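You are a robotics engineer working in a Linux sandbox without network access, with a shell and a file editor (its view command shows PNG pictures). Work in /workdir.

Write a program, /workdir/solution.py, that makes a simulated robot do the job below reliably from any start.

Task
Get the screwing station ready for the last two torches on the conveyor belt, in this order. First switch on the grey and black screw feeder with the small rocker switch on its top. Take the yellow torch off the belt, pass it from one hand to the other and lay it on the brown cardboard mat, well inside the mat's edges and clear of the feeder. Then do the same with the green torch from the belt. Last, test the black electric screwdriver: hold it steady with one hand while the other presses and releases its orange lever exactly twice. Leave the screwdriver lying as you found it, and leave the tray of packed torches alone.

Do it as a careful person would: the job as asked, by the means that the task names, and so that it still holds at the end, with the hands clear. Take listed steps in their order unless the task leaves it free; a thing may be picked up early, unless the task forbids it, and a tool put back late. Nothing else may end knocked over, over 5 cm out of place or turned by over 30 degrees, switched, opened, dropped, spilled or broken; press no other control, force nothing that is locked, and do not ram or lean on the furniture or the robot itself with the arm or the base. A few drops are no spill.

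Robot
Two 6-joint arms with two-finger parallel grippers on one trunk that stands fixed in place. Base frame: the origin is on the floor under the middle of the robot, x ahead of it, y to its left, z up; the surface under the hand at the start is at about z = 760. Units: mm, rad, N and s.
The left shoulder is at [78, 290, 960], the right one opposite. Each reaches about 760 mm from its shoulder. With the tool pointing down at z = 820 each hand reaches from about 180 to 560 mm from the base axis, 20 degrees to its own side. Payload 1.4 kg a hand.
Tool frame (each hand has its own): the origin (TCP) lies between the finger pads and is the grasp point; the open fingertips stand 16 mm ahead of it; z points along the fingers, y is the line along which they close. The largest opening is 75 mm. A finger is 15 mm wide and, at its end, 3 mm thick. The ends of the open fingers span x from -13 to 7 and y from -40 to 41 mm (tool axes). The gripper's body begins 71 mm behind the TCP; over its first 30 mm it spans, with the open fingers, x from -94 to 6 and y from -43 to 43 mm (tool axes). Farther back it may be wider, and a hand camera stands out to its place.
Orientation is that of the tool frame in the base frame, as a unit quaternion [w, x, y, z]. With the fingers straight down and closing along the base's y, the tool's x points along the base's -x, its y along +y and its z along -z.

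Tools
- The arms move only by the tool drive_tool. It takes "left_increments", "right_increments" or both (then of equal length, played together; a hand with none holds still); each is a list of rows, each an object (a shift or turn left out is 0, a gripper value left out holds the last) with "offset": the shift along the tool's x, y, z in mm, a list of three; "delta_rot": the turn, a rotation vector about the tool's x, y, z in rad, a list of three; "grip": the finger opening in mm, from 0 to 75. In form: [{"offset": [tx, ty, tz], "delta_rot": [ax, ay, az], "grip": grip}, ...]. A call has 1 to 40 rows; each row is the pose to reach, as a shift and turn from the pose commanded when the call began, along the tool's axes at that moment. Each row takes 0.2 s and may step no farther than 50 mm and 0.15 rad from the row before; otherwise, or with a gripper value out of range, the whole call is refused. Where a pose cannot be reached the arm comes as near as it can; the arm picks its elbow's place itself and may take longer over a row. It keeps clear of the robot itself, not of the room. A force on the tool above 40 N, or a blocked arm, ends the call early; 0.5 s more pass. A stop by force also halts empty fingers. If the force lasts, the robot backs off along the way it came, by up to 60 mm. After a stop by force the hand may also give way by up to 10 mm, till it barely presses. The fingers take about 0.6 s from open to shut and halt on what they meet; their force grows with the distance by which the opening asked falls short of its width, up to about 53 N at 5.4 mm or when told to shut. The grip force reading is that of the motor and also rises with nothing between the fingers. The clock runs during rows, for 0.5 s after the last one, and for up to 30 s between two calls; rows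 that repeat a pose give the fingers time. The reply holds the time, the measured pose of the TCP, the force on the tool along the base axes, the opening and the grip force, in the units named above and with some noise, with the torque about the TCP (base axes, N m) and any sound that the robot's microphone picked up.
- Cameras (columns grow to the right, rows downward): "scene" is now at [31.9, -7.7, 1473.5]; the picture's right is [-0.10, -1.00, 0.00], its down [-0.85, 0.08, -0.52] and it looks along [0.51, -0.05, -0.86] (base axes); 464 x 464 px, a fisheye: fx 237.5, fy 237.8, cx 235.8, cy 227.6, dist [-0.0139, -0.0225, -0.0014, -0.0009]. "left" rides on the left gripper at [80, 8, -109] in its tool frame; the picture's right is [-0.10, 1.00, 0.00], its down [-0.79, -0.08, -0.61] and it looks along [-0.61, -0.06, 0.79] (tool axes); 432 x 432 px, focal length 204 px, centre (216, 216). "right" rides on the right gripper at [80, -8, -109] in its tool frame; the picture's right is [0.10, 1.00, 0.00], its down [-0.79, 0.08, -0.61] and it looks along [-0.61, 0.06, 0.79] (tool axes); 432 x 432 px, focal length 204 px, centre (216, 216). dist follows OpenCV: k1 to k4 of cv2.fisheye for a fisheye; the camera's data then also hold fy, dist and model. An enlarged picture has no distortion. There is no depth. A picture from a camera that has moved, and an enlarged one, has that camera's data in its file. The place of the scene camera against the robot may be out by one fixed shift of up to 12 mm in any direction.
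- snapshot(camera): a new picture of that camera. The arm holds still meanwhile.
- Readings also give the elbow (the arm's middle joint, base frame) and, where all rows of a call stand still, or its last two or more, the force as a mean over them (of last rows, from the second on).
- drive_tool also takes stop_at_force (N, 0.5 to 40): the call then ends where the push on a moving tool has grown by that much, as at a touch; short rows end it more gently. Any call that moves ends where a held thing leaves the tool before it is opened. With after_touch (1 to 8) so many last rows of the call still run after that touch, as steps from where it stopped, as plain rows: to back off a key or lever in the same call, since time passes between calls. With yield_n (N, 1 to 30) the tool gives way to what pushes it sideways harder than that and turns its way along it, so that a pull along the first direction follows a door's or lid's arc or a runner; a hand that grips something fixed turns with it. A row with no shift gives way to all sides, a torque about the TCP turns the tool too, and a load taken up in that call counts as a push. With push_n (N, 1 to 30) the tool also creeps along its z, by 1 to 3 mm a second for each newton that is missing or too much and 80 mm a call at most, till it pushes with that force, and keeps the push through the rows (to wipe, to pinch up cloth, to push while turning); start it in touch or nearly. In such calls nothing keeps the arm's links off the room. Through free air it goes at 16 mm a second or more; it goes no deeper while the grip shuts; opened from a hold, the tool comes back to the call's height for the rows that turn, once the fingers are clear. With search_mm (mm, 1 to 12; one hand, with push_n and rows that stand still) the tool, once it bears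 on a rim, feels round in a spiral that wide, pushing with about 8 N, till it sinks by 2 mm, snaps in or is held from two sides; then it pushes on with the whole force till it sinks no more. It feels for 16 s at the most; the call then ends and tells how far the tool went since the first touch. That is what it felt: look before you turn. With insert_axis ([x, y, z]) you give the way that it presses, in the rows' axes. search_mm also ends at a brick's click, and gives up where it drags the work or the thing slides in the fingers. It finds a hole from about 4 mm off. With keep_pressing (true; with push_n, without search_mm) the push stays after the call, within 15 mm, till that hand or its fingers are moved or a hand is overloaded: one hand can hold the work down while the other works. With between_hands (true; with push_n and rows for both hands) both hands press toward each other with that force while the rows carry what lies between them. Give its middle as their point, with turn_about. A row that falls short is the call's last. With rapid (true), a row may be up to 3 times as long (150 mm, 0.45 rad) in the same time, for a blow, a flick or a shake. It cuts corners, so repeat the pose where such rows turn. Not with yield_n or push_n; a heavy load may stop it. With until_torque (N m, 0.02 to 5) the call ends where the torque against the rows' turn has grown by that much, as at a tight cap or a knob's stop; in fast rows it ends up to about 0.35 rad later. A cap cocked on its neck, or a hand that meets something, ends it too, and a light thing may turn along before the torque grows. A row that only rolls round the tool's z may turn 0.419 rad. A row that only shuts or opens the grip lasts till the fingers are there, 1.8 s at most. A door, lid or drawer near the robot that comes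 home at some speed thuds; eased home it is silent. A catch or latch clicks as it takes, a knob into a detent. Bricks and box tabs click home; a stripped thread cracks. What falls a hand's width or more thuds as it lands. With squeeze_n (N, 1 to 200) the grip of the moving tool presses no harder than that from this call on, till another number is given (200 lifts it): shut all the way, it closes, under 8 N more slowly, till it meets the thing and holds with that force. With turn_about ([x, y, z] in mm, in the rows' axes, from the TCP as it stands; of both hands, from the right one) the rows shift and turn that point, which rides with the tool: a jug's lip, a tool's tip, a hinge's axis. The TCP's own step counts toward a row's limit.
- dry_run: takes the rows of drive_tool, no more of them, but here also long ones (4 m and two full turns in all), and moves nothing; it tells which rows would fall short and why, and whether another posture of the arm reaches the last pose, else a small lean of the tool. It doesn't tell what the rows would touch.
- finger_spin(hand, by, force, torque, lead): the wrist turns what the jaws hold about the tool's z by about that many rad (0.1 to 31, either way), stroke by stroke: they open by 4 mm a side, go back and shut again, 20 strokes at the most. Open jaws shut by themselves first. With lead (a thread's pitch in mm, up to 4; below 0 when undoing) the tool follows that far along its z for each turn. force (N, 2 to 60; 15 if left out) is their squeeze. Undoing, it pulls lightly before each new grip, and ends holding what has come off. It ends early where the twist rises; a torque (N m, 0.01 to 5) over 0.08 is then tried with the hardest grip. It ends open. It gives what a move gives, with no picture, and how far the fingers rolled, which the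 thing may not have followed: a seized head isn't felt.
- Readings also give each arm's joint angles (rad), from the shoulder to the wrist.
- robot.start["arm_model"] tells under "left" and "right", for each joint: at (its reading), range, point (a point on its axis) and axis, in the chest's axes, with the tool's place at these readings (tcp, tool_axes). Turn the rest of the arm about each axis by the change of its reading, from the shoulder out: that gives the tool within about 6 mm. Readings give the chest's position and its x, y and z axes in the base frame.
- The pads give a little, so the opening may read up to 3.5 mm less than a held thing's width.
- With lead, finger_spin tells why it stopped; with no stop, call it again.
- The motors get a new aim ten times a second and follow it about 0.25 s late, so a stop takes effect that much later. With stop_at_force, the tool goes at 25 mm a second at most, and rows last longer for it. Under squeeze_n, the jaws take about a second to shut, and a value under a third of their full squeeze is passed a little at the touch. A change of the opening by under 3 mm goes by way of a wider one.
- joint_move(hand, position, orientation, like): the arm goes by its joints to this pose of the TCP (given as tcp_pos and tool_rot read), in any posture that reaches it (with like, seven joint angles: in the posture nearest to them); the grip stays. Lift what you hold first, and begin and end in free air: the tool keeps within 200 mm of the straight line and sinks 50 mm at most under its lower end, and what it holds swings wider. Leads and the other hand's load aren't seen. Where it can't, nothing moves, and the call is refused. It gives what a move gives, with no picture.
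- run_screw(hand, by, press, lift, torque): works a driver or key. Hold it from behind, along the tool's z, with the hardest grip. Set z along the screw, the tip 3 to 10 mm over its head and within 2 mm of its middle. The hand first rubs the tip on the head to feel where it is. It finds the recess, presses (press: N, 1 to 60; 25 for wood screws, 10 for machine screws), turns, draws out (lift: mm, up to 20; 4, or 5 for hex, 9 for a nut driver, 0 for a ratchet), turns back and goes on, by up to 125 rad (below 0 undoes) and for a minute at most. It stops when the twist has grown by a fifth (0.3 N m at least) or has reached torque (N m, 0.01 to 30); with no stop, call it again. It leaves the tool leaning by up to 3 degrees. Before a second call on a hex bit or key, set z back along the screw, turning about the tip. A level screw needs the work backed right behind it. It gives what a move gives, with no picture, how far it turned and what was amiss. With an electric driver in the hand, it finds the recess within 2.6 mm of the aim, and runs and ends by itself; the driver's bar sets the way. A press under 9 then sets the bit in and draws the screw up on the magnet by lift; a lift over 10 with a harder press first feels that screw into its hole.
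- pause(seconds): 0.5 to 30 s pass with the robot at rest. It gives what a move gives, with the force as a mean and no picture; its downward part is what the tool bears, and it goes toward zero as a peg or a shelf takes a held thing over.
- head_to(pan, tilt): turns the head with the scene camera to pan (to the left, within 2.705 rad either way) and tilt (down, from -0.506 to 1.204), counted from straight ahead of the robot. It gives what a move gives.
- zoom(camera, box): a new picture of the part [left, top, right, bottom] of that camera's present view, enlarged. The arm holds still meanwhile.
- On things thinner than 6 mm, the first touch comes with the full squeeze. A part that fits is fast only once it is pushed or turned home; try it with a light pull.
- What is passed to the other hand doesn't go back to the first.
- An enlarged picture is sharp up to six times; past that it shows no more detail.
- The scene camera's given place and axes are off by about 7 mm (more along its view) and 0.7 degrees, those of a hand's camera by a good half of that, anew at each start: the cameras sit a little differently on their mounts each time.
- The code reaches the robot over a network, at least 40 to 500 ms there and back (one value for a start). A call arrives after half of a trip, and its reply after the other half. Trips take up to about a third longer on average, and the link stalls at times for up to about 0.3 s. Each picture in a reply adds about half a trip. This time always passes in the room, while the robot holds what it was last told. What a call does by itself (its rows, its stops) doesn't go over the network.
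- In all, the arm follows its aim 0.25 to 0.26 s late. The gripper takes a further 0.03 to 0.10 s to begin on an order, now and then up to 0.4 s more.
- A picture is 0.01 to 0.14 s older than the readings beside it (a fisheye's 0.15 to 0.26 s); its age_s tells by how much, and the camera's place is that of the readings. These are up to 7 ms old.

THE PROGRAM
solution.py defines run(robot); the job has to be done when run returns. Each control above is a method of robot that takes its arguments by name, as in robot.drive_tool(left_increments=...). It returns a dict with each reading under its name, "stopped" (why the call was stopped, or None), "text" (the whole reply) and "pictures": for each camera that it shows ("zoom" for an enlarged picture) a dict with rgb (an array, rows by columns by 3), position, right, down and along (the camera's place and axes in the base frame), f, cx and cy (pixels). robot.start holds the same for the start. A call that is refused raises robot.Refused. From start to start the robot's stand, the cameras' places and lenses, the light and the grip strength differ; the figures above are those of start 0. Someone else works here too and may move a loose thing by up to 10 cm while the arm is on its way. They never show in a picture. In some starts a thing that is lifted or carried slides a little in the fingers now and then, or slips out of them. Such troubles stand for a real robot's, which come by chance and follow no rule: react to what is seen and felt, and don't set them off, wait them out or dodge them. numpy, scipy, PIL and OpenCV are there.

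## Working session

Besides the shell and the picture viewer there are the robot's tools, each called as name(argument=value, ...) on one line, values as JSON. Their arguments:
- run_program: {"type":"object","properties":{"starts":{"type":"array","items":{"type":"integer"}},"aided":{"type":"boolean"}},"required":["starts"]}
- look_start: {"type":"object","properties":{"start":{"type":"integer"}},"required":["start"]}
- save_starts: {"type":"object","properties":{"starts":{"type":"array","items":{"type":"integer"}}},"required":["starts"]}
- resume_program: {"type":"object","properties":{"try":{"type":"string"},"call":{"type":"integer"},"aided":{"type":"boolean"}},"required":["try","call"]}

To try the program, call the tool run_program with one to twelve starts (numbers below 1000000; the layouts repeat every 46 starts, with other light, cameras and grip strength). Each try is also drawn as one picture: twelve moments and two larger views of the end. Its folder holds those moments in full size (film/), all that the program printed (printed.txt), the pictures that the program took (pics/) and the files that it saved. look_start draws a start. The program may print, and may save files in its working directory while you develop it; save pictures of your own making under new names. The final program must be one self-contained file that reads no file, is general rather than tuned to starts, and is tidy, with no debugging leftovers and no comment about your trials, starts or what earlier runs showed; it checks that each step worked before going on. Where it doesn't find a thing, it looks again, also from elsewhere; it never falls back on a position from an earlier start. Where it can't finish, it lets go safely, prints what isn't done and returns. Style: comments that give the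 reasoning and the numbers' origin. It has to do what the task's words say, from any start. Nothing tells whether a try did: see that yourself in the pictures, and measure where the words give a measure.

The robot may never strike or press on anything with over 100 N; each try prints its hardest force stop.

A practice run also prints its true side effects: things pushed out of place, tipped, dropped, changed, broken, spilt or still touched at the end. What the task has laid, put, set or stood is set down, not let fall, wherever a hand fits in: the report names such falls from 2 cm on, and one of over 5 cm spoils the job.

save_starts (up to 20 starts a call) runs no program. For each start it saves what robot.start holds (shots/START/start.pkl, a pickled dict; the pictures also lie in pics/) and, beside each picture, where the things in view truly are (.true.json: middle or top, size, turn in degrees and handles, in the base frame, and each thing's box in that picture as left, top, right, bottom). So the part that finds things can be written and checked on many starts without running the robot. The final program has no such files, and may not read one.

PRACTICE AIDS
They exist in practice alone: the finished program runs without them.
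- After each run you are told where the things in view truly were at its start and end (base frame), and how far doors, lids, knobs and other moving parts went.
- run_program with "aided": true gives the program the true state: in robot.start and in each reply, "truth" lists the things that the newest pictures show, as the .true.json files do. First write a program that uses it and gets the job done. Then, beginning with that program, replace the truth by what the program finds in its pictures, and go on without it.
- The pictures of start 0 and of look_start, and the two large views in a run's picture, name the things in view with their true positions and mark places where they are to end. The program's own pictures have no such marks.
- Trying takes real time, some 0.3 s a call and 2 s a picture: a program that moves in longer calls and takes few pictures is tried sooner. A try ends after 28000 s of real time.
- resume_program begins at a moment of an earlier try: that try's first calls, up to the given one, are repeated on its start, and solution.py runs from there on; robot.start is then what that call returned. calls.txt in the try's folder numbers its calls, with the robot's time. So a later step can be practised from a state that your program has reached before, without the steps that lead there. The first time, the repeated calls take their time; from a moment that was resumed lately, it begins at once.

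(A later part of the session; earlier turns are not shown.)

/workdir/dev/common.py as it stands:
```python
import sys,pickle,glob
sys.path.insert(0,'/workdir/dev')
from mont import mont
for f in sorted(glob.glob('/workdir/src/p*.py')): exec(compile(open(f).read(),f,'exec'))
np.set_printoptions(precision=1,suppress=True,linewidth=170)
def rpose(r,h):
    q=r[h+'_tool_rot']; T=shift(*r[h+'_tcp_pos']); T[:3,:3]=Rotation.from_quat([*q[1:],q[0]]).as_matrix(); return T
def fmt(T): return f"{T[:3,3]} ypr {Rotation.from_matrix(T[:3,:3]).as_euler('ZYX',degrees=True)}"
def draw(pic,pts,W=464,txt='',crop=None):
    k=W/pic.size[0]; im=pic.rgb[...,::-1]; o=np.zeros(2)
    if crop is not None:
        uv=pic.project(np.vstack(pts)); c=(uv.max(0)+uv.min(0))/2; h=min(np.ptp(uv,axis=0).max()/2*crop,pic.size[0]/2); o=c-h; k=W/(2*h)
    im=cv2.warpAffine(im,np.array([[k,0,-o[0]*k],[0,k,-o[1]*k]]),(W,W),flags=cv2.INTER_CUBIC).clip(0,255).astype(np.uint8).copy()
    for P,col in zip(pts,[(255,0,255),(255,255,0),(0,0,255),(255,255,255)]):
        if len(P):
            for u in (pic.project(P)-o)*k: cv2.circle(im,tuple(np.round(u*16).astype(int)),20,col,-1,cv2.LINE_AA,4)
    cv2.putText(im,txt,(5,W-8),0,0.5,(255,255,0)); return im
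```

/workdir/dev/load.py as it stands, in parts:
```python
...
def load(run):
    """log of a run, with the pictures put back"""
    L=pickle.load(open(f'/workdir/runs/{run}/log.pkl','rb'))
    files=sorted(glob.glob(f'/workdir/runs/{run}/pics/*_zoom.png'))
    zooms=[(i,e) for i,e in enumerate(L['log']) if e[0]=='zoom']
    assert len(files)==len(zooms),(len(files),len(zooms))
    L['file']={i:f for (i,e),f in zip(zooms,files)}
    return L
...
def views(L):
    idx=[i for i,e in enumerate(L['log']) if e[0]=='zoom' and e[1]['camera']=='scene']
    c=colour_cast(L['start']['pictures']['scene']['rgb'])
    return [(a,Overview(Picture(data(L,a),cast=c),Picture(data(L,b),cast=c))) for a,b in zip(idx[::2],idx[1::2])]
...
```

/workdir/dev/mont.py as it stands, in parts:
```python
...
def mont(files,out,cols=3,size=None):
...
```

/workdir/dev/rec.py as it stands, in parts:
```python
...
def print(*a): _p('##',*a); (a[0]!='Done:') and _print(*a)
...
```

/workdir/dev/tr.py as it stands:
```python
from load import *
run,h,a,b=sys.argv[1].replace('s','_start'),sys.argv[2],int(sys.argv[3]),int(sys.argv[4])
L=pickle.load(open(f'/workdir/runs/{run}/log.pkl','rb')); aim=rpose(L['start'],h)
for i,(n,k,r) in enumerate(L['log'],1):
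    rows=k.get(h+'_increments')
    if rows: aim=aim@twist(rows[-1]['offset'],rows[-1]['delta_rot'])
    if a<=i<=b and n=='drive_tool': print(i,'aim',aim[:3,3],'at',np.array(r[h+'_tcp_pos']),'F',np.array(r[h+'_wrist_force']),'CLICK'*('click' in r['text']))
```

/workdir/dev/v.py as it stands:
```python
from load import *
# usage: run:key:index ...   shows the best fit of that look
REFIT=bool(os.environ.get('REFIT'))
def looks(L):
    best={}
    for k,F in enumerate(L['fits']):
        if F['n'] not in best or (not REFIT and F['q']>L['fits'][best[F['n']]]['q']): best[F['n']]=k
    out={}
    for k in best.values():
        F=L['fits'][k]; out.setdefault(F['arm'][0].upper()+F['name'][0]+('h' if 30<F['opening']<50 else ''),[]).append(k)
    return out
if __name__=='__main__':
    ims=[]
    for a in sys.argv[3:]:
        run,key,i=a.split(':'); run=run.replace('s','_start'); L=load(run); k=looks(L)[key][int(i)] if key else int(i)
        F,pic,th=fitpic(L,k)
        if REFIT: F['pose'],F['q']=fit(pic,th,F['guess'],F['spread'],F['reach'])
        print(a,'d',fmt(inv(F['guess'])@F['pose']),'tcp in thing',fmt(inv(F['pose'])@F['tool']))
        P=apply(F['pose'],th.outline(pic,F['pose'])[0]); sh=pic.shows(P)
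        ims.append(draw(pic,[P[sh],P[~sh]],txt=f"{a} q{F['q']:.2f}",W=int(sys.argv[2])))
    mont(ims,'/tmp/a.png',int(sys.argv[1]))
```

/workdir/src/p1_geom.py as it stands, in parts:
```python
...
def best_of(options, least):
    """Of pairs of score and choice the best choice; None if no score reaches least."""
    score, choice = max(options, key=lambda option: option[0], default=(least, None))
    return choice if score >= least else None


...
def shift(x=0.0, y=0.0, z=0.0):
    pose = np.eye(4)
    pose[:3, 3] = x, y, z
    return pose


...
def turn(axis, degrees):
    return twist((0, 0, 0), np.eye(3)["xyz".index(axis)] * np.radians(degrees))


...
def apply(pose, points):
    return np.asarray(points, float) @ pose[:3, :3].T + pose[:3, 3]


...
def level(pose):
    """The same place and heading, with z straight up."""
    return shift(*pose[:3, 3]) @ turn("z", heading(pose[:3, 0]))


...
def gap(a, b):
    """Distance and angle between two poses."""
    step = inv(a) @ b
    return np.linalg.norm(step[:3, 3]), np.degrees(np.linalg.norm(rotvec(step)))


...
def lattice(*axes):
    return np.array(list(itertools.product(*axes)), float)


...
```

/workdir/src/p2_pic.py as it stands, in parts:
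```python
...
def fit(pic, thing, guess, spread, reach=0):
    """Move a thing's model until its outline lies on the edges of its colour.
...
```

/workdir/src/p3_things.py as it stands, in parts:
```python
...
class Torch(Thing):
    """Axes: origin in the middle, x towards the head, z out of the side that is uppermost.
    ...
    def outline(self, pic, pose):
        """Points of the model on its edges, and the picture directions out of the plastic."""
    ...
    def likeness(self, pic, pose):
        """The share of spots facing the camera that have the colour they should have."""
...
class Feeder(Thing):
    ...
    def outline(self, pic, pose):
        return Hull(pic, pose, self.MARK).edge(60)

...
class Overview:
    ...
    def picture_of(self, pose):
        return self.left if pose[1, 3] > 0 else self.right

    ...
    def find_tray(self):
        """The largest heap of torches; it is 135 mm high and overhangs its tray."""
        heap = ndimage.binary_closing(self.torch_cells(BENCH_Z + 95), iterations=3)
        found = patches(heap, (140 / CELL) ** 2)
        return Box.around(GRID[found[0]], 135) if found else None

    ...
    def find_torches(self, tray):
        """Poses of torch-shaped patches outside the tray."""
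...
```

run_program(starts=[34,0,1,2,3])

```text
start 34: the program ran to its end; ended at 595 s after 428 calls; force stops 0; side effects: none; picture: runs/021_start34/film.png
truly, at the start (base frame, mm): unscrewed torch middle [603.0, 100.0, 782.0], turned -90.0 degrees; taped cardboard mat top [385.0, 120.0, 762.0], turned -90.0 degrees; unscrewed torch middle [604.0, 220.0, 782.0], turned -90.0 degrees; electric screwdriver middle [326.0, -193.0, 782.0], turned -165.0 degrees; screwdriver lever middle [314.0, -196.0, 799.0], turned to -0.0 degrees (shut 0.0, open 4.0); spare bit middle [327.0, -425.0, 766.0], turned 173.0 degrees; bit box middle [340.0, -425.0, 771.0], turned -94.0 degrees; spare bit middle [340.0, -425.0, 766.0], turned 176.0 degrees; spare bit middle [353.0, -425.0, 766.0], turned 179.0 degrees; screwdriver cord middle [267.0, -551.0, 766.0]; torch plug slider middle [300.0, 303.0, 861.0], slid to 0.0 (shut 0.0, open 16.0); screwdriver bit middle [293.0, -65.0, 781.0], turned to -0.0 degrees (shut 0.0, open 360.0); count slip middle [370.0, -530.0, 761.0], its own corners [[323.0, -486.0, 760.0], [313.0, -559.0, 760.0], [417.0, -574.0, 760.0], [427.0, -501.0, 760.0]], 100% lying open; torch switch middle [386.0, 304.0, 873.0], slid to -0.0 (shut 0.0, open 5.0); feeder plug middle [509.0, -420.0, 845.0], turned -90.0 degrees; screwed torch middle [363.0, 308.0, 853.0], turned 92.0 degrees
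truly, at the end (base frame, mm): feeder power switch middle [521.0, -157.0, 904.0], turned to 12.0 degrees (shut -12.0, open 12.0); unscrewed torch middle [388.0, 71.0, 785.0], turned -92.0 degrees; taped cardboard mat top [385.0, 120.0, 762.0], turned -90.0 degrees; unscrewed torch middle [392.0, 174.0, 785.0], turned -92.0 degrees; electric screwdriver middle [326.0, -193.0, 782.0], turned -165.0 degrees; screwdriver lever middle [314.0, -196.0, 799.0], turned to -0.0 degrees (shut 0.0, open 4.0); torch switch middle [386.0, 304.0, 873.0], slid to -0.0 (shut 0.0, open 5.0); feeder plug middle [509.0, -420.0, 845.0], turned -90.0 degrees; screwed torch middle [363.0, 308.0, 853.0], turned 92.0 degrees; screwed torch middle [363.0, 404.0, 833.0], turned 85.0 degrees; torch plug slider middle [300.0, 303.0, 861.0], slid to 0.0 (shut 0.0, open 16.0); screwed torch middle [329.0, 352.0, 824.0], turned -63.0 degrees; screwed torch middle [326.0, 444.0, 826.0], turned -61.0 degrees; screw box middle [419.0, -293.0, 790.0], turned -88.0 degrees; feeder cord middle [495.0, -321.0, 771.0]; screwed torch middle [310.0, 496.0, 835.0], turned 105.0 degrees
truly, parts that move: screwdriver lever turns from 0 (shut) to 4 (open) degrees: -0 at the start, -0 to -0 on the way, -0 at the end; torch plug slider slides from 0 (shut) to 16 (open) mm: 0 at the start, 0 to 0 on the way, 0 at the end; screwdriver bit turns from 0 (shut) to 360 (open) degrees: -0 at the start, -0 to -0 on the way, -0 at the end; torch switch slides from 0 (shut) to 5 (open) mm: -0 at the start, -0 to -0 on the way, -0 at the end; feeder power switch turns from -12 (shut) to 12 (open) degrees: -12 at the start, -12 to 12 on the way, 12 at the end; direction switch slides from 0 (shut) to 6 (open) mm: 0 at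 the start, 0 to 0 on the way, 0 at the end
emulate {'yellow': 'carry', 'green': 'lift'}
Trouble (pass and lay the yellow torch): emulated slip
Trouble (pass and lay the yellow torch): the left hand could not reach
Trouble (pass and lay the green torch): emulated slip
Trouble (pass and lay the green torch): the green torch has yet to be passed
Trouble (pass and lay the green torch): the green torch has yet to be passed
Trouble (pass and lay the green torch): the green torch has yet to be passed
Trouble (pass and lay the green torch): the green torch has yet to be passed
Trouble (pass and lay the green torch): the green torch has yet to be passed
Trouble (pass and lay the green torch): the green torch has yet to be passed
Trouble (pass and lay the green torch): the green torch has yet to be passed
Not done: pass and lay the green torch; see that both torches lie well; test the screwdriver; see that the torches still lie well

start 0: the program ran to its end; ended at 549 s after 367 calls; force stops 0; side effects: none; picture: runs/021_start0/film.png
truly, at the start (base frame, mm): feeder power switch middle [521.0, -107.0, 904.0], turned to -12.0 degrees (shut -12.0, open 12.0); unscrewed torch middle [603.0, 150.0, 782.0], turned -90.0 degrees; taped cardboard mat top [385.0, 170.0, 762.0], turned -90.0 degrees; unscrewed torch middle [604.0, 270.0, 782.0], turned -90.0 degrees; electric screwdriver middle [326.0, -143.0, 782.0], turned -165.0 degrees; screwdriver lever middle [314.0, -146.0, 799.0], turned to -0.0 degrees (shut 0.0, open 4.0); screwdriver cord middle [267.0, -501.0, 766.0]; spare bit middle [327.0, -375.0, 766.0], turned 173.0 degrees; bit box middle [340.0, -375.0, 771.0], turned -94.0 degrees; spare bit middle [340.0, -375.0, 766.0],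 turned 176.0 degrees; torch plug slider middle [300.0, 353.0, 861.0], slid to 0.0 (shut 0.0, open 16.0); spare bit middle [353.0, -375.0, 766.0], turned 179.0 degrees; count slip middle [370.0, -480.0, 761.0], its own corners [[323.0, -436.0, 760.0], [313.0, -509.0, 760.0], [417.0, -524.0, 760.0], [427.0, -451.0, 760.0]], 100% lying open; torch switch middle [386.0, 354.0, 873.0], slid to -0.0 (shut 0.0, open 5.0); screwed torch middle [363.0, 358.0, 853.0], turned 92.0 degrees; screwdriver bit middle [293.0, -15.0, 781.0], turned to -0.0 degrees (shut 0.0, open 360.0)
truly, at the end (base frame, mm): feeder power switch middle [521.0, -107.0, 904.0], turned to 12.0 degrees (shut -12.0, open 12.0); unscrewed torch middle [406.0, 134.0, 785.0], turned 118.0 degrees; taped cardboard mat top [385.0, 170.0, 762.0], turned -90.0 degrees; unscrewed torch middle [383.0, 220.0, 785.0], turned 104.0 degrees; electric screwdriver middle [326.0, -143.0, 781.0], turned -165.0 degrees; screwdriver lever middle [313.0, -147.0, 799.0], turned to -0.0 degrees (shut 0.0, open 4.0); torch switch middle [386.0, 354.0, 873.0], slid to -0.0 (shut 0.0, open 5.0); feeder plug middle [509.0, -370.0, 845.0], turned -90.0 degrees; screwed torch middle [363.0, 358.0, 853.0], turned 92.0 degrees; torch plug slider middle [300.0, 353.0, 861.0], slid to 0.0 (shut 0.0, open 16.0); screwed torch middle [363.0, 454.0, 834.0], turned 86.0 degrees; screwed torch middle [329.0, 402.0, 824.0], turned -63.0 degrees; screwed torch middle [326.0, 494.0, 826.0], turned -61.0 degrees; screw box middle [420.0, -243.0, 790.0], turned -88.0 degrees; spare bit middle [353.0, -375.0, 766.0], turned 179.0 degrees; bit box middle [340.0, -375.0, 771.0], turned -94.0 degrees
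truly, parts that move: feeder power switch turns from -12 (shut) to 12 (open) degrees: -12 at the start, -12 to 12 on the way, 12 at the end; screwdriver lever turns from 0 (shut) to 4 (open) degrees: -0 at the start, -0 to 3.6 on the way, -0 at the end; torch plug slider slides from 0 (shut) to 16 (open) mm: 0 at the start, 0 to 0 on the way, 0 at the end; torch switch slides from 0 (shut) to 5 (open) mm: -0 at the start, -0 to -0 on the way, -0 at the end; screwdriver bit turns from 0 (shut) to 360 (open) degrees: -0 at the start, -0 to 29765.7 on the way, 29765.7 at the end; direction switch slides from 0 (shut) to 6 (open) mm: 0 at the start, 0 to 0 on the way, -0 at the end
emulate {'yellow': 'carry', 'green': 'carry'}
Trouble (pass and lay the yellow torch): emulated slip
Trouble (pass and lay the yellow torch): the yellow torch has yet to be passed
Trouble (pass and lay the green torch): emulated slip
Trouble (pass and lay the green torch): the green torch has yet to be passed
Trouble (pass and lay the green torch): the green torch has yet to be passed

start 1: the program ran to its end; ended at 479 s after 311 calls; force stops 0; side effects: belt torch was dropped, not set down; unscrewed torch was let fall 16 cm into its place; picture: runs/021_start1/film.png
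truly, at the start (base frame, mm): feeder power switch middle [471.0, -157.0, 904.0], turned to -12.0 degrees (shut -12.0, open 12.0); unscrewed torch middle [553.0, 100.0, 782.0], turned -90.0 degrees; taped cardboard mat top [335.0, 120.0, 762.0], turned -90.0 degrees; unscrewed torch middle [554.0, 220.0, 782.0], turned -90.0 degrees; electric screwdriver middle [276.0, -193.0, 782.0], turned -165.0 degrees; screwdriver lever middle [264.0, -196.0, 799.0], turned to -0.0 degrees (shut 0.0, open 4.0); torch switch middle [343.0, 307.0, 872.0], slid to -0.0 (shut 0.0, open 5.0); direction switch middle [285.0, -263.0, 795.0], slid to 0.0 (shut 0.0, open 6.0); torch plug slider middle [258.0, 307.0, 860.0], slid to 0.0 (shut 0.0, open 16.0); screwed torch middle [321.0, 311.0, 853.0], turned 92.0 degrees; screw box middle [369.0, -293.0, 790.0], turned -88.0 degrees; feeder plug middle [459.0, -420.0, 845.0], turned -90.0 degrees; bit box middle [290.0, -425.0, 771.0], turned -94.0 degrees; spare bit middle [304.0, -425.0, 766.0], turned 179.0 degrees; spare bit middle [290.0, -425.0, 766.0], turned 176.0 degrees; spare bit middle [277.0, -425.0, 766.0], turned 173.0 degrees
truly, at the end (base frame, mm): feeder power switch middle [471.0, -157.0, 904.0], turned to 12.0 degrees (shut -12.0, open 12.0); unscrewed torch middle [366.0, 109.0, 785.0], turned -48.0 degrees; taped cardboard mat top [335.0, 120.0, 762.0], turned -90.0 degrees; unscrewed torch middle [267.0, 50.0, 786.0], turned 178.0 degrees; electric screwdriver middle [277.0, -193.0, 782.0], turned -164.0 degrees; screwdriver lever middle [264.0, -196.0, 799.0], turned to -0.0 degrees (shut 0.0, open 4.0); torch switch middle [343.0, 307.0, 872.0], slid to -0.0 (shut 0.0, open 5.0); feeder plug middle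 [459.0, -420.0, 845.0], turned -90.0 degrees; screwed torch middle [321.0, 311.0, 853.0], turned 92.0 degrees; screwed torch middle [312.0, 406.0, 834.0], turned 83.0 degrees; screw box middle [372.0, -293.0, 790.0], turned -87.0 degrees; feeder cord middle [445.0, -321.0, 771.0]; torch plug slider middle [258.0, 307.0, 860.0], slid to 0.0 (shut 0.0, open 16.0); screwed torch middle [280.0, 353.0, 824.0], turned -62.0 degrees; screwed torch middle [276.0, 446.0, 825.0], turned -61.0 degrees; screwed torch middle [265.0, 547.0, 874.0], turned 118.0 degrees
truly, parts that move: feeder power switch turns from -12 (shut) to 12 (open) degrees: -12 at the start, -12 to 12 on the way, 12 at the end; screwdriver lever turns from 0 (shut) to 4 (open) degrees: -0 at the start, -0 to -0 on the way, -0 at the end; torch switch slides from 0 (shut) to 5 (open) mm: -0 at the start, -0 to -0 on the way, -0 at the end; direction switch slides from 0 (shut) to 6 (open) mm: 0 at the start, 0 to 0 on the way, 0 at the end; torch plug slider slides from 0 (shut) to 16 (open) mm: 0 at the start, 0 to 0 on the way, 0 at the end; screwdriver bit turns from 0 (shut) to 360 (open) degrees: -0 at the start, -0 to -0 on the way, 0 at the end
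emulate {'yellow': 'lift', 'green': 'carry'}
Trouble (switch on the feeder): the feeder's switch is not quite where it was seen
Trouble (pass and lay the yellow torch): emulated slip
Trouble (pass and lay the yellow torch): the yellow torch has yet to be passed
Trouble (pass and lay the yellow torch): the yellow torch is not where it was seen
Trouble (pass and lay the green torch): emulated slip
Trouble (pass and lay the green torch): no room on the mat
Trouble (pass and lay the green torch): no room on the mat
Trouble (pass and lay the green torch): no room on the mat
Trouble (pass and lay the green torch): no room on the mat
Trouble (pass and lay the green torch): no room on the mat
Trouble (pass and lay the green torch): no room on the mat
Trouble (pass and lay the green torch): no room on the mat
Not done: pass and lay the green torch; see that both torches lie well; test the screwdriver; see that the torches still lie well

start 2: the program ran to its end; ended at 219 s after 155 calls; force stops 0; side effects: belt torch was dropped, not set down; unscrewed torch was let fall 11 cm into its place; picture: runs/021_start2/film.png
truly, at the start (base frame, mm): feeder power switch middle [521.0, -207.0, 904.0], turned to -12.0 degrees (shut -12.0, open 12.0); unscrewed torch middle [603.0, 50.0, 782.0], turned -90.0 degrees; taped cardboard mat top [385.0, 70.0, 762.0], turned -90.0 degrees; unscrewed torch middle [604.0, 170.0, 782.0], turned -90.0 degrees; electric screwdriver middle [326.0, -243.0, 782.0], turned -165.0 degrees; screwdriver lever middle [314.0, -246.0, 799.0], turned to -0.0 degrees (shut 0.0, open 4.0); torch plug slider middle [300.0, 253.0, 861.0], slid to 0.0 (shut 0.0, open 16.0); torch switch middle [386.0, 254.0, 873.0], slid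 to -0.0 (shut 0.0, open 5.0); screwed torch middle [363.0, 258.0, 853.0], turned 92.0 degrees; spare bit middle [327.0, -475.0, 766.0], turned 173.0 degrees; bit box middle [340.0, -475.0, 771.0], turned -94.0 degrees; spare bit middle [340.0, -475.0, 766.0], turned 176.0 degrees; spare bit middle [353.0, -475.0, 766.0], turned 179.0 degrees; screwdriver cord middle [267.0, -601.0, 766.0]; screwed torch middle [329.0, 302.0, 824.0], turned -63.0 degrees; count slip middle [370.0, -580.0, 761.0], its own corners [[323.0, -536.0, 760.0], [313.0, -609.0, 760.0], [417.0, -624.0, 760.0], [427.0, -551.0, 760.0]], 100% lying open
truly, at the end (base frame, mm): feeder power switch middle [521.0, -207.0, 904.0], turned to 12.0 degrees (shut -12.0, open 12.0); unscrewed torch middle [488.0, 50.0, 785.0], turned 5.0 degrees; taped cardboard mat top [385.0, 70.0, 762.0], turned -90.0 degrees; unscrewed torch middle [604.0, 170.0, 782.0], turned -90.0 degrees; electric screwdriver middle [326.0, -243.0, 782.0], turned -165.0 degrees; screwdriver lever middle [314.0, -246.0, 799.0], turned to -0.0 degrees (shut 0.0, open 4.0); torch switch middle [386.0, 254.0, 873.0], slid to -0.0 (shut 0.0, open 5.0); feeder plug middle [509.0, -470.0, 845.0], turned -90.0 degrees; screwed torch middle [363.0, 354.0, 834.0], turned 86.0 degrees; screwed torch middle [363.0, 258.0, 853.0], turned 92.0 degrees; screw box middle [419.0, -343.0, 790.0], turned -88.0 degrees; screwed torch middle [326.0, 394.0, 826.0], turned -61.0 degrees; screwed torch middle [329.0, 302.0, 824.0], turned -63.0 degrees; screwed torch middle [316.0, 496.0, 874.0], turned 118.0 degrees; torch plug slider middle [300.0, 253.0, 861.0], slid to 0.0 (shut 0.0, open 16.0); feeder cord middle [495.0, -371.0, 771.0]
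truly, parts that move: feeder power switch turns from -12 (shut) to 12 (open) degrees: -12 at the start, -12 to 12 on the way, 12 at the end; screwdriver lever turns from 0 (shut) to 4 (open) degrees: -0 at the start, -0 to -0 on the way, -0 at the end; torch plug slider slides from 0 (shut) to 16 (open) mm: 0 at the start, 0 to 0 on the way, 0 at the end; torch switch slides from 0 (shut) to 5 (open) mm: -0 at the start, -0 to -0 on the way, -0 at the end; direction switch slides from 0 (shut) to 6 (open) mm: 0 at the start, 0 to 0 on the way, 0 at the end; screwdriver bit turns from 0 (shut) to 360 (open) degrees: -0 at the start, -0 to -0 on the way, -0 at the end
emulate {'yellow': 'carry', 'green': 'lift'}
Trouble (pass and lay the yellow torch): emulated slip
Trouble (pass and lay the yellow torch): cannot find the yellow torch
Trouble (pass and lay the yellow torch): the yellow torch is not where it was seen
Trouble (pass and lay the yellow torch): the yellow torch is not where it was seen
Trouble (pass and lay the yellow torch): the yellow torch is not where it was seen
Trouble (pass and lay the yellow torch): the yellow torch is not where it was seen
Trouble (pass and lay the yellow torch): the yellow torch is not where it was seen
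Trouble (pass and lay the yellow torch): the yellow torch is not where it was seen
Not done: pass and lay the yellow torch; pass and lay the green torch; see that both torches lie well; test the screwdriver; see that the torches still lie well

start 3: the program ran to its end; ended at 238 s after 170 calls; force stops 0; side effects: belt torch was dropped, not set down; unscrewed torch was let fall 7 cm into its place; picture: runs/021_start3/film.png
truly, at the start (base frame, mm): feeder power switch middle [571.0, -157.0, 904.0], turned to -12.0 degrees (shut -12.0, open 12.0); unscrewed torch middle [653.0, 100.0, 782.0], turned -90.0 degrees; taped cardboard mat top [435.0, 120.0, 762.0], turned -90.0 degrees; unscrewed torch middle [654.0, 220.0, 782.0], turned -90.0 degrees; electric screwdriver middle [376.0, -193.0, 782.0], turned -165.0 degrees; screwdriver lever middle [364.0, -196.0, 799.0], turned to -0.0 degrees (shut 0.0, open 4.0); screwdriver bit middle [343.0, -65.0, 781.0], turned to -0.0 degrees (shut 0.0, open 360.0); torch plug slider middle [350.0, 303.0, 861.0], slid to 0.0 (shut 0.0, open 16.0); screw feeder middle [508.0, -108.0, 832.0], turned -94.0 degrees; screwed torch middle [413.0, 308.0, 853.0], turned 92.0 degrees; torch switch middle [436.0, 304.0, 873.0], slid to -0.0 (shut 0.0, open 5.0); screw box middle [469.0, -293.0, 790.0], turned -88.0 degrees; screwed torch middle [379.0, 352.0, 824.0], turned -63.0 degrees; screwed torch middle [425.0, 327.0, 791.0], turned -88.0 degrees; screwed torch middle [377.0, 381.0, 788.0], turned -88.0 degrees; screwed torch middle [413.0, 404.0, 834.0], turned 86.0 degrees
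truly, at the end (base frame, mm): feeder power switch middle [571.0, -157.0, 904.0], turned to 12.0 degrees (shut -12.0, open 12.0); unscrewed torch middle [435.0, 101.0, 785.0], turned 104.0 degrees; taped cardboard mat top [435.0, 120.0, 762.0], turned -90.0 degrees; unscrewed torch middle [430.0, 164.0, 785.0], turned 106.0 degrees; electric screwdriver middle [376.0, -193.0, 782.0], turned -165.0 degrees; screwdriver lever middle [364.0, -196.0, 799.0], turned to -0.0 degrees (shut 0.0, open 4.0); torch switch middle [436.0, 304.0, 873.0], slid to -0.0 (shut 0.0, open 5.0); screwed torch middle [413.0, 308.0, 853.0], turned 92.0 degrees; torch plug slider middle [350.0, 303.0, 861.0], slid to 0.0 (shut 0.0, open 16.0); screwed torch middle [413.0, 404.0, 834.0], turned 86.0 degrees; screwed torch middle [379.0, 352.0, 824.0], turned -63.0 degrees; screwed torch middle [376.0, 444.0, 826.0], turned -61.0 degrees; screwed torch middle [425.0, 327.0, 791.0], turned -88.0 degrees; feeder plug middle [559.0, -420.0, 845.0], turned -90.0 degrees; screwed torch middle [377.0, 381.0, 788.0], turned -88.0 degrees; screwed torch middle [360.0, 496.0, 835.0], turned 105.0 degrees
truly, parts that move: feeder power switch turns from -12 (shut) to 12 (open) degrees: -12 at the start, -12 to 12 on the way, 12 at the end; screwdriver lever turns from 0 (shut) to 4 (open) degrees: -0 at the start, -0 to -0 on the way, -0 at the end; screwdriver bit turns from 0 (shut) to 360 (open) degrees: -0 at the start, -0 to -0 on the way, -0 at the end; torch plug slider slides from 0 (shut) to 16 (open) mm: 0 at the start, 0 to 0 on the way, 0 at the end; torch switch slides from 0 (shut) to 5 (open) mm: -0 at the start, -0 to -0 on the way, -0 at the end; direction switch slides from 0 (shut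) to 6 (open) mm: 0 at the start, 0 to 0 on the way, 0 at the end
emulate {'yellow': 'carry', 'green': 'after'}
Trouble (pass and lay the yellow torch): emulated slip
Trouble (pass and lay the green torch): emulated slip
Trouble (pass and lay the green torch): no hand can get at the green torch
Trouble (pass and lay the green torch): no hand can get at the green torch
Trouble (pass and lay the green torch): no hand can get at the green torch
Trouble (pass and lay the green torch): no hand can get at the green torch
Trouble (pass and lay the green torch): no hand can get at the green torch
Trouble (pass and lay the green torch): no hand can get at the green torch
Trouble (pass and lay the green torch): no hand can get at the green torch
Not done: pass and lay the green torch; see that both torches lie well; test the screwdriver; see that the torches still lie well
```

```bash
cd /workdir && for s in 34 0 1 2 3; do echo "== $s"; grep -E "DROP|Trouble|survey|plan_|grip .* \(0|out of reach" runs/021_start$s/dbg.txt | sed -E 's/feeder \[[^]]*\] \S+ r\S+ //; s/screwd \[[^]]*\] \S+ r\S+ //; s/ F \[.*//' | cut -c1-170 | sed -n 3,30p; done
```

```text
== 34
 40  43.4 plan_pass 2.8 left (-62, 0, 44) [354.3 141.8 888.7][-85.3  10.4   2.4] mid [382.9 116.4]
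 51  61.8 grip left (0,) 40.3 [539.4  95.8 784.8]
 54  70.1 DROP carry [350.5 145.1 919.5][-85.7  11.6   0.9]
 56  73.4 ## Trouble (pass and lay the yellow torch): emulated slip
 61  80.5 survey 1.2 green  [608.1 218.6] 1 r-6 yellow [347.9 147.1] -91 r5
 61  80.5 plan_pass 4.3 right (18, 180, 41) [346.   69.8 866.5][-111.6   13.3    7.6] mid [382.8 116.5]
 72 102.5 grip right (0,) 42.4 [342.4 149.5 797.6]
 88 124.3 grip left (0,) 40.3 [371.5 136.6 863.7]
 92 128.3 grip left (0,) 40.3 [371.6 136.5 863.7]
 95 135.0 plan_spot 1.0 [412.8  41.5 783. ][ 0. -3.  0.] room 54
112 165.4 TEXT ["left hand out of reach, approached as far as the arm can: row 1 (row 1: the arm can't take that pose from this posture; short by 0.0 mm and 0.052 rad)"]
112 165.4 ## Trouble (pass and lay the yellow torch): the left hand could not reach
117 172.5 survey 1.3 green  [608.2 218.6] 1 r-6 yellow [420.2  35.7] -2 r-3
127 187.8 grip left (0,) 42.4 [421.2  34.  792.2]
129 190.0 plan_spot 1.0 [382.7  71.5 783. ][ 0. -3.  0.] room 77
148 215.5 survey 1.0 yellow [390.3  67.6] -1 r-5 green  [608.2 218.6] 1 r-6
150 215.5 survey 1.6 yellow [389.6  67.4] -1 r-5 green  [608.1 218.4] 1 r-6
150 215.5 plan_pass 3.8 left (-62, 0, 44) [332.5  26.9 864.4][-110.4   -0.1    0.4] mid [382.9 116.4]
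160 235.1 grip left (0,) 40.6 [542.4 216.8 785.7]
161 236.3 DROP lift [599.  220.5 795.5][ 2.6 -3.1 -3.2]
163 239.6 ## Trouble (pass and lay the green torch): emulated slip
164 240.7 plan_spot 0.3 [398.4 174.4 783. ][-15.  -3.  -0.] room 33
184 268.9 survey 2.2 yellow [388.9  67.4] -1 r-5 green  [406.1 170.3] -16 r-5
194 284.4 grip left (0,) 42.1 [405.  169.2 790.2]
196 286.4 plan_spot 0.6 [382.8 176.5 783. ][ 0. -3.  0.] room 55
215 312.4 survey 1.4 yellow [388.7  67.4] -2 r-5 green  [390.5 177.4] -2 r-1
215 312.4 ## Trouble (pass and lay the green torch): the green torch has yet to be passed
219 316.4 survey 1.4 green  [390.3 175.2] -1 r-5 yellow [390.6  67.7] -1 r-5
== 0
 39  45.1 plan_pass 2.9 left (-62, 0, 44) [354.1 201.2 883.1][-70.8  11.9   2.5] mid [398.4 166.7]
 48  62.8 grip left (0,) 40.3 [541.6 151.  775.7]
 51  69.8 DROP carry [444.6 178.6 912.7][-48.4   9.3   3.4]
 53  73.2 ## Trouble (pass and lay the yellow torch): emulated slip
 58  79.5 survey 1.3 green  [628.7 268.4] 2 r-6 yellow [425.3 183.9] -43 r-8
 69  96.0 grip left (0,) 42.2 [409.8 193.4 789.4]
 71  98.1 plan_spot 1.3 [398.4 166.7 783. ][45. -3.  0.] room 78
 92 131.8 survey 1.9 yellow [395.8 175.8] 43 r5 green  [628.6 268.4] 2 r-6
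 92 131.8 ## Trouble (pass and lay the yellow torch): the yellow torch has yet to be passed
 96 136.7 survey 2.2 yellow [395.4 175.6] 43 r5 green  [628.7 268.4] 2 r-6
 96 136.7 plan_pass 4.4 left (-62, 0, 44) [344.7 166.5 872.2][-96.2  14.8   8.5] mid [398.4 166.7]
105 156.7 grip left (0,) 40.5 [341.7 140.7 784.3]
119 183.5 grip right (0,) 42.2 [326.4 171.5 884.5]
123 187.8 grip right (0,) 42.2 [326.3 170.9 883.2]
126 194.5 plan_spot 0.7 [420.9 127.7 783. ][-150.   -3.    0.] room 65
144 222.6 survey 1.8 yellow [415.5 131.6] -151 r-3 green  [628.8 271.2] -0 r2
147 226.1 survey 1.1 yellow [415.6 131.7] -151 r-3 green  [628.9 271.1] -0 r2
147 226.1 plan_pass 2.9 left (-62, 0, 44) [345.5  72.3 876.7][-100.6   -0.2    1.2] mid [398.4 166.7]
155 241.9 grip left (0,) 40.3 [541.3 267.  774.1]
158 248.4 DROP carry [558.4 200.8 957.6][-28.3   1.8   0.3]
160 252.0 ## Trouble (pass and lay the green torch): emulated slip
164 255.3 survey 0.9 yellow [416.  131.5] -151 r-2
171 262.8 survey 0.9 yellow [416.9 132.2] -151 r-3
178 270.3 survey 1.2 yellow [413.9 130.9] -151 r-5 green  [540.5 197. ] -30 r6
186 284.8 grip left (0,) 42.4 [521.4 205.8 783.3]
188 286.9 plan_spot 0.6 [321.5 211.7 783. ][60. -3.  0.] room 32
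213 324.1 survey 1.6 yellow [415.7 131.7] -151 r-3 green  [315.1 214.9] 58 r-0
213 324.1 ## Trouble (pass and lay the green torch): the green torch has yet to be passed
== 1
 15  17.1 ## Trouble (switch on the feeder): the feeder's switch is not quite where it was seen
 19  21.1 survey 1.0 green  [563.3 200.9] -1 r4 yellow [563.2  79.5] 1 r-3
 49  55.9 survey 1.3 green  [563.2 201. ] -1 r4 yellow [563.2  79. ] 1 r-3
 49  55.9 plan_pass 3.5 left (-62, 0, 44) [320.1  51.6 865.5][-114.6   13.     8. ] mid [347.5 100.8]
 57  72.5 grip left (0,) 40.5 [493.5 106.2 779.2]
 58  73.6 DROP lift [567.1  81.  778.6][-1.3  0.2  2.2]
 60  77.0 ## Trouble (pass and lay the yellow torch): emulated slip
 61  78.1 plan_spot 0.7 [405.5  85.3 783. ][-105.   -3.    0.] room 38
 83 114.8 survey 1.5 green  [563.  200.9] -1 r4 yellow [398.   85.4] -103 r-2
 94 132.4 grip left (0,) 42.8 [393.9 104.1 788.7]
 96 134.5 plan_spot 1.6 [347.5 100.7 783. ][60. -3.  0.] room 69
116 170.2 survey 1.4 yellow [355.3  97.1] 60 r-3 green  [563.2 200.9] -1 r4
116 170.2 ## Trouble (pass and lay the yellow torch): the yellow torch has yet to be passed
120 174.3 survey 1.2 yellow [355.5  97.2] 60 r-4 green  [563.2 200.9] -1 r4
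120 174.3 plan_pass 2.7 left (18, 180, 41) [308.9  64.9 835.8][65.9  1.2 -1.5] mid [347.5 100.7]
135 198.0 grip left (0,) 42.4 [353.5 129.  785.4]
153 218.4 ## Trouble (pass and lay the yellow torch): the yellow torch is not where it was seen
156 226.4 plan_spot 1.1 [347.5 100.7 783. ][-135.   -3.    0.] room 68
176 262.9 survey 1.2 green  [563.1 200.9] -1 r4 yellow [339.3  88.7] -133 r-0
176 262.9 plan_pass 2.6 left (18, 180, 41) [347.6  65.6 832.9][65.9  1.5 -9.5] mid [347.5 100.7]
184 279.1 grip left (0,) 42.9 [322.7 102.8 786.4]
200 307.3 grip right (0,) 40.5 [305.4  50.3 847.6]
204 311.4 grip right (0,) 40.5 [305.3  50.2 847.3]
207 318.4 plan_spot 0.8 [347.5  79.5 783. ][45. -3.  0.] room 70
225 344.1 survey 1.3 green  [563.2 200.9] -1 r4 yellow [362.8  92.3] 42 r4
228 346.9 survey 1.4 yellow [362.8  92.3] 42 r4 green  [563.2 200.9] -1 r4
228 346.9 plan_pass 2.7 left (-62, 0, 44) [294.1  12.9 871.5][-111.4    0.1    3.1] mid [347.5 100.7]
236 362.7 grip left (0,) 40.5 [491.1 223.7 777.4]
== 2
 38  39.8 plan_pass 4.4 left (-62, 0, 44) [360.4  64.1 872.1][-113.1   14.8   10.7] mid [374.1  66.8]
 51  61.6 grip left (0,) 40.2 [540.4  46.8 782.2]
 54  70.4 DROP carry [396.8  51.1 918.8][-94.8  11.9  10. ]
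 56  73.8 ## Trouble (pass and lay the yellow torch): emulated slip
 61  81.1 survey 1.2 green  [591. 167.] 1 r1
 68  88.4 survey 1.1 green  [593.4 164.8] 1 r0
 75  95.5 survey 1.2 green  [590.1 169.5] 0 r2
 75  95.5 ## Trouble (pass and lay the yellow torch): cannot find the yellow torch
 83 105.0 survey 1.3 green  [591.  166.9] 1 r1 yellow [477.1  47. ] -84 r-180
 89 115.3 ## Trouble (pass and lay the yellow torch): the yellow torch is not where it was seen
 94 122.6 survey 1.7 yellow [477.2  47.1] -84 r-180 green  [591.  166.8] 1 r1
101 134.2 ## Trouble (pass and lay the yellow torch): the yellow torch is not where it was seen
106 141.5 survey 1.6 yellow [477.1  47.1] -84 r-180 green  [591.  166.9] 1 r2
112 151.9 ## Trouble (pass and lay the yellow torch): the yellow torch is not where it was seen
117 159.2 survey 1.7 yellow [477.1  47.1] -84 r-180 green  [591.  166.8] 1 r1
126 172.8 ## Trouble (pass and lay the yellow torch): the yellow torch is not where it was seen
131 180.1 survey 1.3 yellow [477.2  47.1] -84 r-180 green  [591.1 166.9] 1 r2
139 192.0 ## Trouble (pass and lay the yellow torch): the yellow torch is not where it was seen
144 199.3 survey 1.2 yellow [476.9  47.1] -84 r-179 green  [591.  166.7] 1 r1
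151 210.2 ## Trouble (pass and lay the yellow torch): the yellow torch is not where it was seen
== 3
 39  41.2 plan_pass 3.4 left (-62, 0, 44) [421.9 161.9 884.3][-85.1  11.4   2.8] mid [446.4 124.6]
 51  59.9 grip left (0,) 40.5 [590.   94.9 791. ]
 54  64.8 DROP carry [635.1 109.9 929.9][-12.9  -0.6   2.5]
 56  68.6 ## Trouble (pass and lay the yellow torch): emulated slip
 61  74.8 survey 1.2 yellow [629.7 106.7] -11 r-4 green  [672.6 227.2] -0 r1
 61  74.8 plan_pass 2.7 left (-62, 0, 44) [421.4 126.4 872.2][-105.1   14.8   11.2] mid [446.4 124.6]
 69  89.0 grip left (0,) 40.5 [549.6 110.3 794.8]
 82 109.6 grip right (0,) 42.2 [406.8 100.4 863.2]
 86 113.7 grip right (0,) 42.2 [406.9 100.2 862.9]
 89 120.3 plan_spot 1.2 [454.2  95.7 783. ][-165.   -3.    0.] room 73
109 148.9 survey 1.7 yellow [446.7 103.8] -167 r3 green  [672.6 227.3] -0 r1
112 151.8 survey 1.6 yellow [446.7 103.7] -167 r3 green  [672.6 227.3] -0 r1
112 151.8 plan_pass 4.3 left (-62, 0, 44) [387.6  35.3 873.8][-103.1    4.4   12.5] mid [446.4 124.6]
122 169.8 grip left (0,) 40.5 [592.8 219.4 791.9]
135 191.8 grip right (0,) 42.5 [366.5  13.9 863.6]
139 195.5 grip right (0,) 42.5 [366.2  13.8 863.2]
142 201.8 plan_spot 0.3 [459.8 190.4 783. ][-165.   -3.    0.] room 23
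143 205.4 DROP after [448.2 165.5 859.7][-155.5   -2.9    1.2]
145 209.0 ## Trouble (pass and lay the green torch): emulated slip
150 217.1 survey 1.8 yellow [446.7 103.3] -167 r3 green  [440.7 168.8] -164 r1
150 217.1 ## Trouble (pass and lay the green torch): no hand can get at the green torch
153 220.2 survey 1.5 green  [440.8 168. ] -165 r2 yellow [446.7 103.2] -167 r3
153 220.2 ## Trouble (pass and lay the green torch): no hand can get at the green torch
156 223.0 survey 1.6 green  [440.8 168. ] -165 r3 yellow [446.5 103.2] -167 r3
156 223.0 ## Trouble (pass and lay the green torch): no hand can get at the green torch
159 225.9 survey 1.4 green  [440.8 167.8] -165 r3 yellow [446.6 103.2] -167 r3
159 225.9 ## Trouble (pass and lay the green torch): no hand can get at the green torch
162 228.6 survey 1.4 green  [440.8 168. ] -165 r2 yellow [446.5 103.2] -167 r3
```

```bash
cd /workdir && cat > dev/f2.py <<'E'
from load import *
ims=[]
for a in sys.argv[1:]:
    run,n,x,y=a.split(':'); L=load(run.replace('s','_start')); V=views(L); tray=V[0][1].find_tray()
    i,v=min(V,key=lambda v:abs(v[0]+2-int(n))); P=v.find_torches(tray); print(a,[fmt(p) for p in P])
    near=shift(float(x),float(y))@Torch.LYING; pic=v.picture_of(near); pts=[apply(near,lattice((-90,90),(-90,90),(0,)))]
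    for patch in P:
        if gap(patch,near)[0]<50:
            o=[]
            for yaw in (0,180):
                for roll in (0,90,180,270):
                    t=Torch('yellow',roll); p,q=fit(pic,t,level(patch)@turn('z',yaw)@turn('y',-3),(10,10,1,5,1,10)); print('  ',yaw,roll,'q %.2f like y %.2f g %.2f'%(q,t.likeness(pic,p),Torch('green',roll).likeness(pic,p)),fmt(p)); o.append((q,apply(p,t.outline(pic,p)[0])))
            pts.insert(0,best_of(o,0))
    ims.append(draw(pic,pts,W=500,crop=1.2,txt=a))
mont(ims,'/tmp/b.png',len(ims))
E
python3 dev/f2.py 021s2:61:477:47 021s0:164:540:197; grep -E "^ ?(8[3-9]|9[0-9]|10[01]) " runs/021_start2/dbg.txt | grep -v settle | cut -c1-190
```

```text
021s2:61:477:47 ['[582. 166. 783.] ypr [ 0. -3.  0.]', '[472.  46. 783.] ypr [-70.  -3.   0.]']
   0 0 q 0.64 like y 0.36 g 1.00 [475.2  47.1 783.1] ypr [-83.3  -2.8  -1.1]
   0 90 q 0.45 like y 0.56 g 0.75 [467.   46.4 783. ] ypr [-73.9  -3.   -0.8]
   0 180 q 0.49 like y 0.79 g 0.14 [464.7  48.4 782.7] ypr [-72.9  -3.    0.1]
   0 270 q 0.78 like y 0.69 g 0.19 [478.1  46.9 783. ] ypr [-85.1  -2.9  -0.6]
   180 0 q 0.53 like y 0.36 g 0.57 [477.2  47.6 782.8] ypr [104.2  -2.9   2.8]
   180 90 q 0.55 like y 0.38 g 0.06 [477.1  49.9 783.1] ypr [105.   -3.    0.4]
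   180 180 q 0.61 like y 0.57 g 0.14 [476.8  48.2 783.1] ypr [104.4  -3.1   0. ]
   180 270 q 0.40 like y 0.31 g 0.62 [477.5  47.1 782.9] ypr [104.7  -3.    1.3]
021s0:164:540:197 ['[420. 132. 783.] ypr [-150.   -3.    0.]']
 83 105.0 survey 1.3 feeder [ 508.6 -210.2] -4 r0 screwd [ 318.7 -243.5] 106 r-41 green  [591.  166.9] 1 r1 yellow [477.1  47. ] -84 r-180
 85 110.6   fit 11 l yellow q 0.96 like 0.94 [486.1  44.2 795.8][-84.2  -4.2  -1.3] d [-4.6 -0.2 12.9][ 0.3 -1.5 -1.5]
 85 110.6 offset left [-9.   2.8  0. ]
 87 113.0   fit 12 l yellow q 0.97 like 0.65 [485.6  44.2 792.4][-84.3  -5.1  -1.3] d [-0.2 -0.4 -3.4][-0.1 -0.9 -0. ]
 89 115.3   fit 13 l yellow q 0.93 like 0.50 [485.1  44.8 788.2][-84.3  -6.8   2.2] d [-1.  -0.4 -4.2][-0.  -1.7  3.5]
 89 115.3 ## Trouble (pass and lay the yellow torch): the yellow torch is not where it was seen
 94 122.6 survey 1.7 feeder [ 508.6 -210.2] -4 r0 screwd [ 318.7 -243.6] 106 r-41 yellow [477.2  47.1] -84 r-180 green  [591.  166.8] 1 r1
 96 128.5   fit 14 l yellow q 0.95 like 1.00 [486.2  46.4 797.1][-84.2  -3.6  -0.6] d [-1.3  0.3 14.1][ 0.2 -0.8 -0.9]
 96 128.5 offset left [-9.   0.7  0. ]
 98 130.8   fit 15 l yellow q 0.94 like 0.65 [485.6  44.9 792.9][-84.2  -4.8  -1. ] d [ 1.2 -0.7 -4.3][-0.  -1.3 -0.4]
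101 134.2   fit 16 l yellow q 0.96 like 0.50 [484.9  44.9 788.6][-84.4  -6.5   2.3] d [-0.4 -0.6 -4.2][-0.3 -1.7  3.3]
101 134.2 ## Trouble (pass and lay the yellow torch): the yellow torch is not where it was seen
```

View /tmp/b.png

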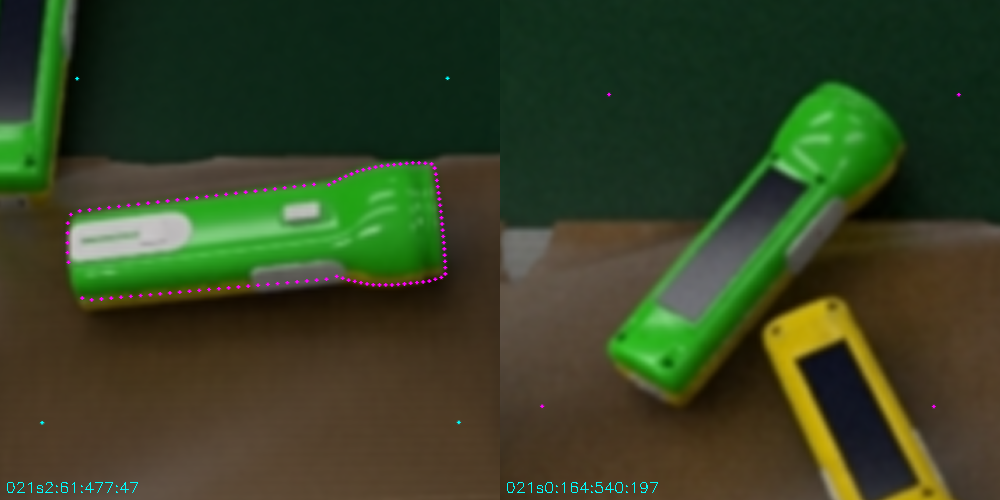

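```bash
cd /workdir && grep -E "^(13[5-9]|14[0-9]|15[0-3]) " runs/021_start1/dbg.txt | cut -c1-190; python3 dev/tr.py 021s34 left 108 113; python3 dev/v.py 3 420 021s2::13 021s1:Ry:2 021s1:Ry:3
```

```text
135 198.0 grip left (0,) 42.4 [353.5 129.  785.4] F [-1.1  1.3  1.2]
137 200.1   fit 19 l yellow q 0.99 like 1.00 [341.3 116.2 827.9][58.9 -6.8  3.4] d [ 0.2 -0.2  0.1][-1.1 -0.6  0.1]
137 200.1 hold left at 17 z 3 pitch 44 open 42.4
139 202.1   fit 20 l yellow q 1.00 like 1.00 [296.7  84.2 830.8][65.9  1.1 -0.8] d [-0.1  0.2  1.1][ 0.1  1.  -0.2]
139 202.1 hold left at 17 z 2 pitch 43 open 42.4
140 203.4   settle l 1 err [-4.8 -0.2 -1.5] lag [-5.2  5.1 -7.2] F [-0.3  0.6 -2.8]
142 207.4   fit 21 r yellow q 0.92 like 1.00 [278.1  95.9 856.8][70.8 -4.2  0. ] d [-10.3  14.1  22.5][ 4.8 -5.1  0.1]
143 209.4   settle r 1 err [1.9 3.9 5. ] lag [ 0.7 -0.7  2.2] F [-1.9 -0.7  2.5]
144 209.4   fit 22 r yellow q 0.67 like 1.00 [279.1  93.1 849. ][71.2  3.   0. ] d [-2.9 -1.9 -7.6][0.4 7.2 0.1]
145 211.8   settle r 1 err [-1.8 -0.9 -1.4] lag [-1.1 -1.6  0.8] F [-0.9 -4.   0.5]
146 211.8   fit 23 r yellow q 0.91 like 1.00 [279.   91.1 835.7][70.6  8.7  0.5] d [ -1.2  -0.5 -13.4][-0.6  5.7  0.5]
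148 214.4   settle r 2 err [ 0.9 -0.6  2. ] lag [ 0.9 -3.8  6. ] F [-2.9 -6.   3.1]
149 214.4   fit 24 r yellow q 0.74 like 1.00 [282.8  97.2 823. ][71.4 14.1  6.1] d [  8.9  -1.6 -11.5][0.8 5.4 5.5]
152 218.4   settle r 3 err [-1.2 -1.8  0. ] lag [ -5.9 -12.   10. ] F [ -9.8 -10.7   7.2]
153 218.4   fit 25 r yellow q 0.44 like 1.00 [284.   99.2 827.4][71.6  4.9  8.9] d [ 1.1 -0.   4.9][ 1.2 -9.2  2.7]
153 218.4 ## Trouble (pass and lay the yellow torch): the yellow torch is not where it was seen
108 aim [343.2  42.2 776.2] at [350.   36.  788.7] F [-1.5 -0.4  4.5] 
109 aim [343.2  42.2 772.2] at [350.9  35.5 787.5] F [-3.1  1.1  8.1] 
110 aim [343.2  42.2 768.2] at [351.   35.4 787.3] F [-4.3  1.3 11.5] 
111 aim [343.2  42.2 773.2] at [351.1  35.4 787.6] F [-2.2  1.1  6.7] 
112 aim [343.2  42.2 773.2] at [351.3  34.6 788.8] F [-0.2 -1.   0.3] 
021s2::13 d [-1.  -0.4 -4.2] ypr [-0.  -1.7  3.5] tcp in thing [2.8 1.4 6.9] ypr [-179.4   18.5 -177.3]
021s1:Ry:2 d [ -1.2  -0.5 -13.4] ypr [-0.6  5.7  0.5] tcp in thing [-63.2   1.4   7.7] ypr [-179.    49.9 -179.3]
021s1:Ry:3 d [  8.9  -1.6 -11.5] ypr [0.8 5.4 5.5] tcp in thing [-72.5   2.3   8.5] ypr [-174.7   49.6 -171.2]
```

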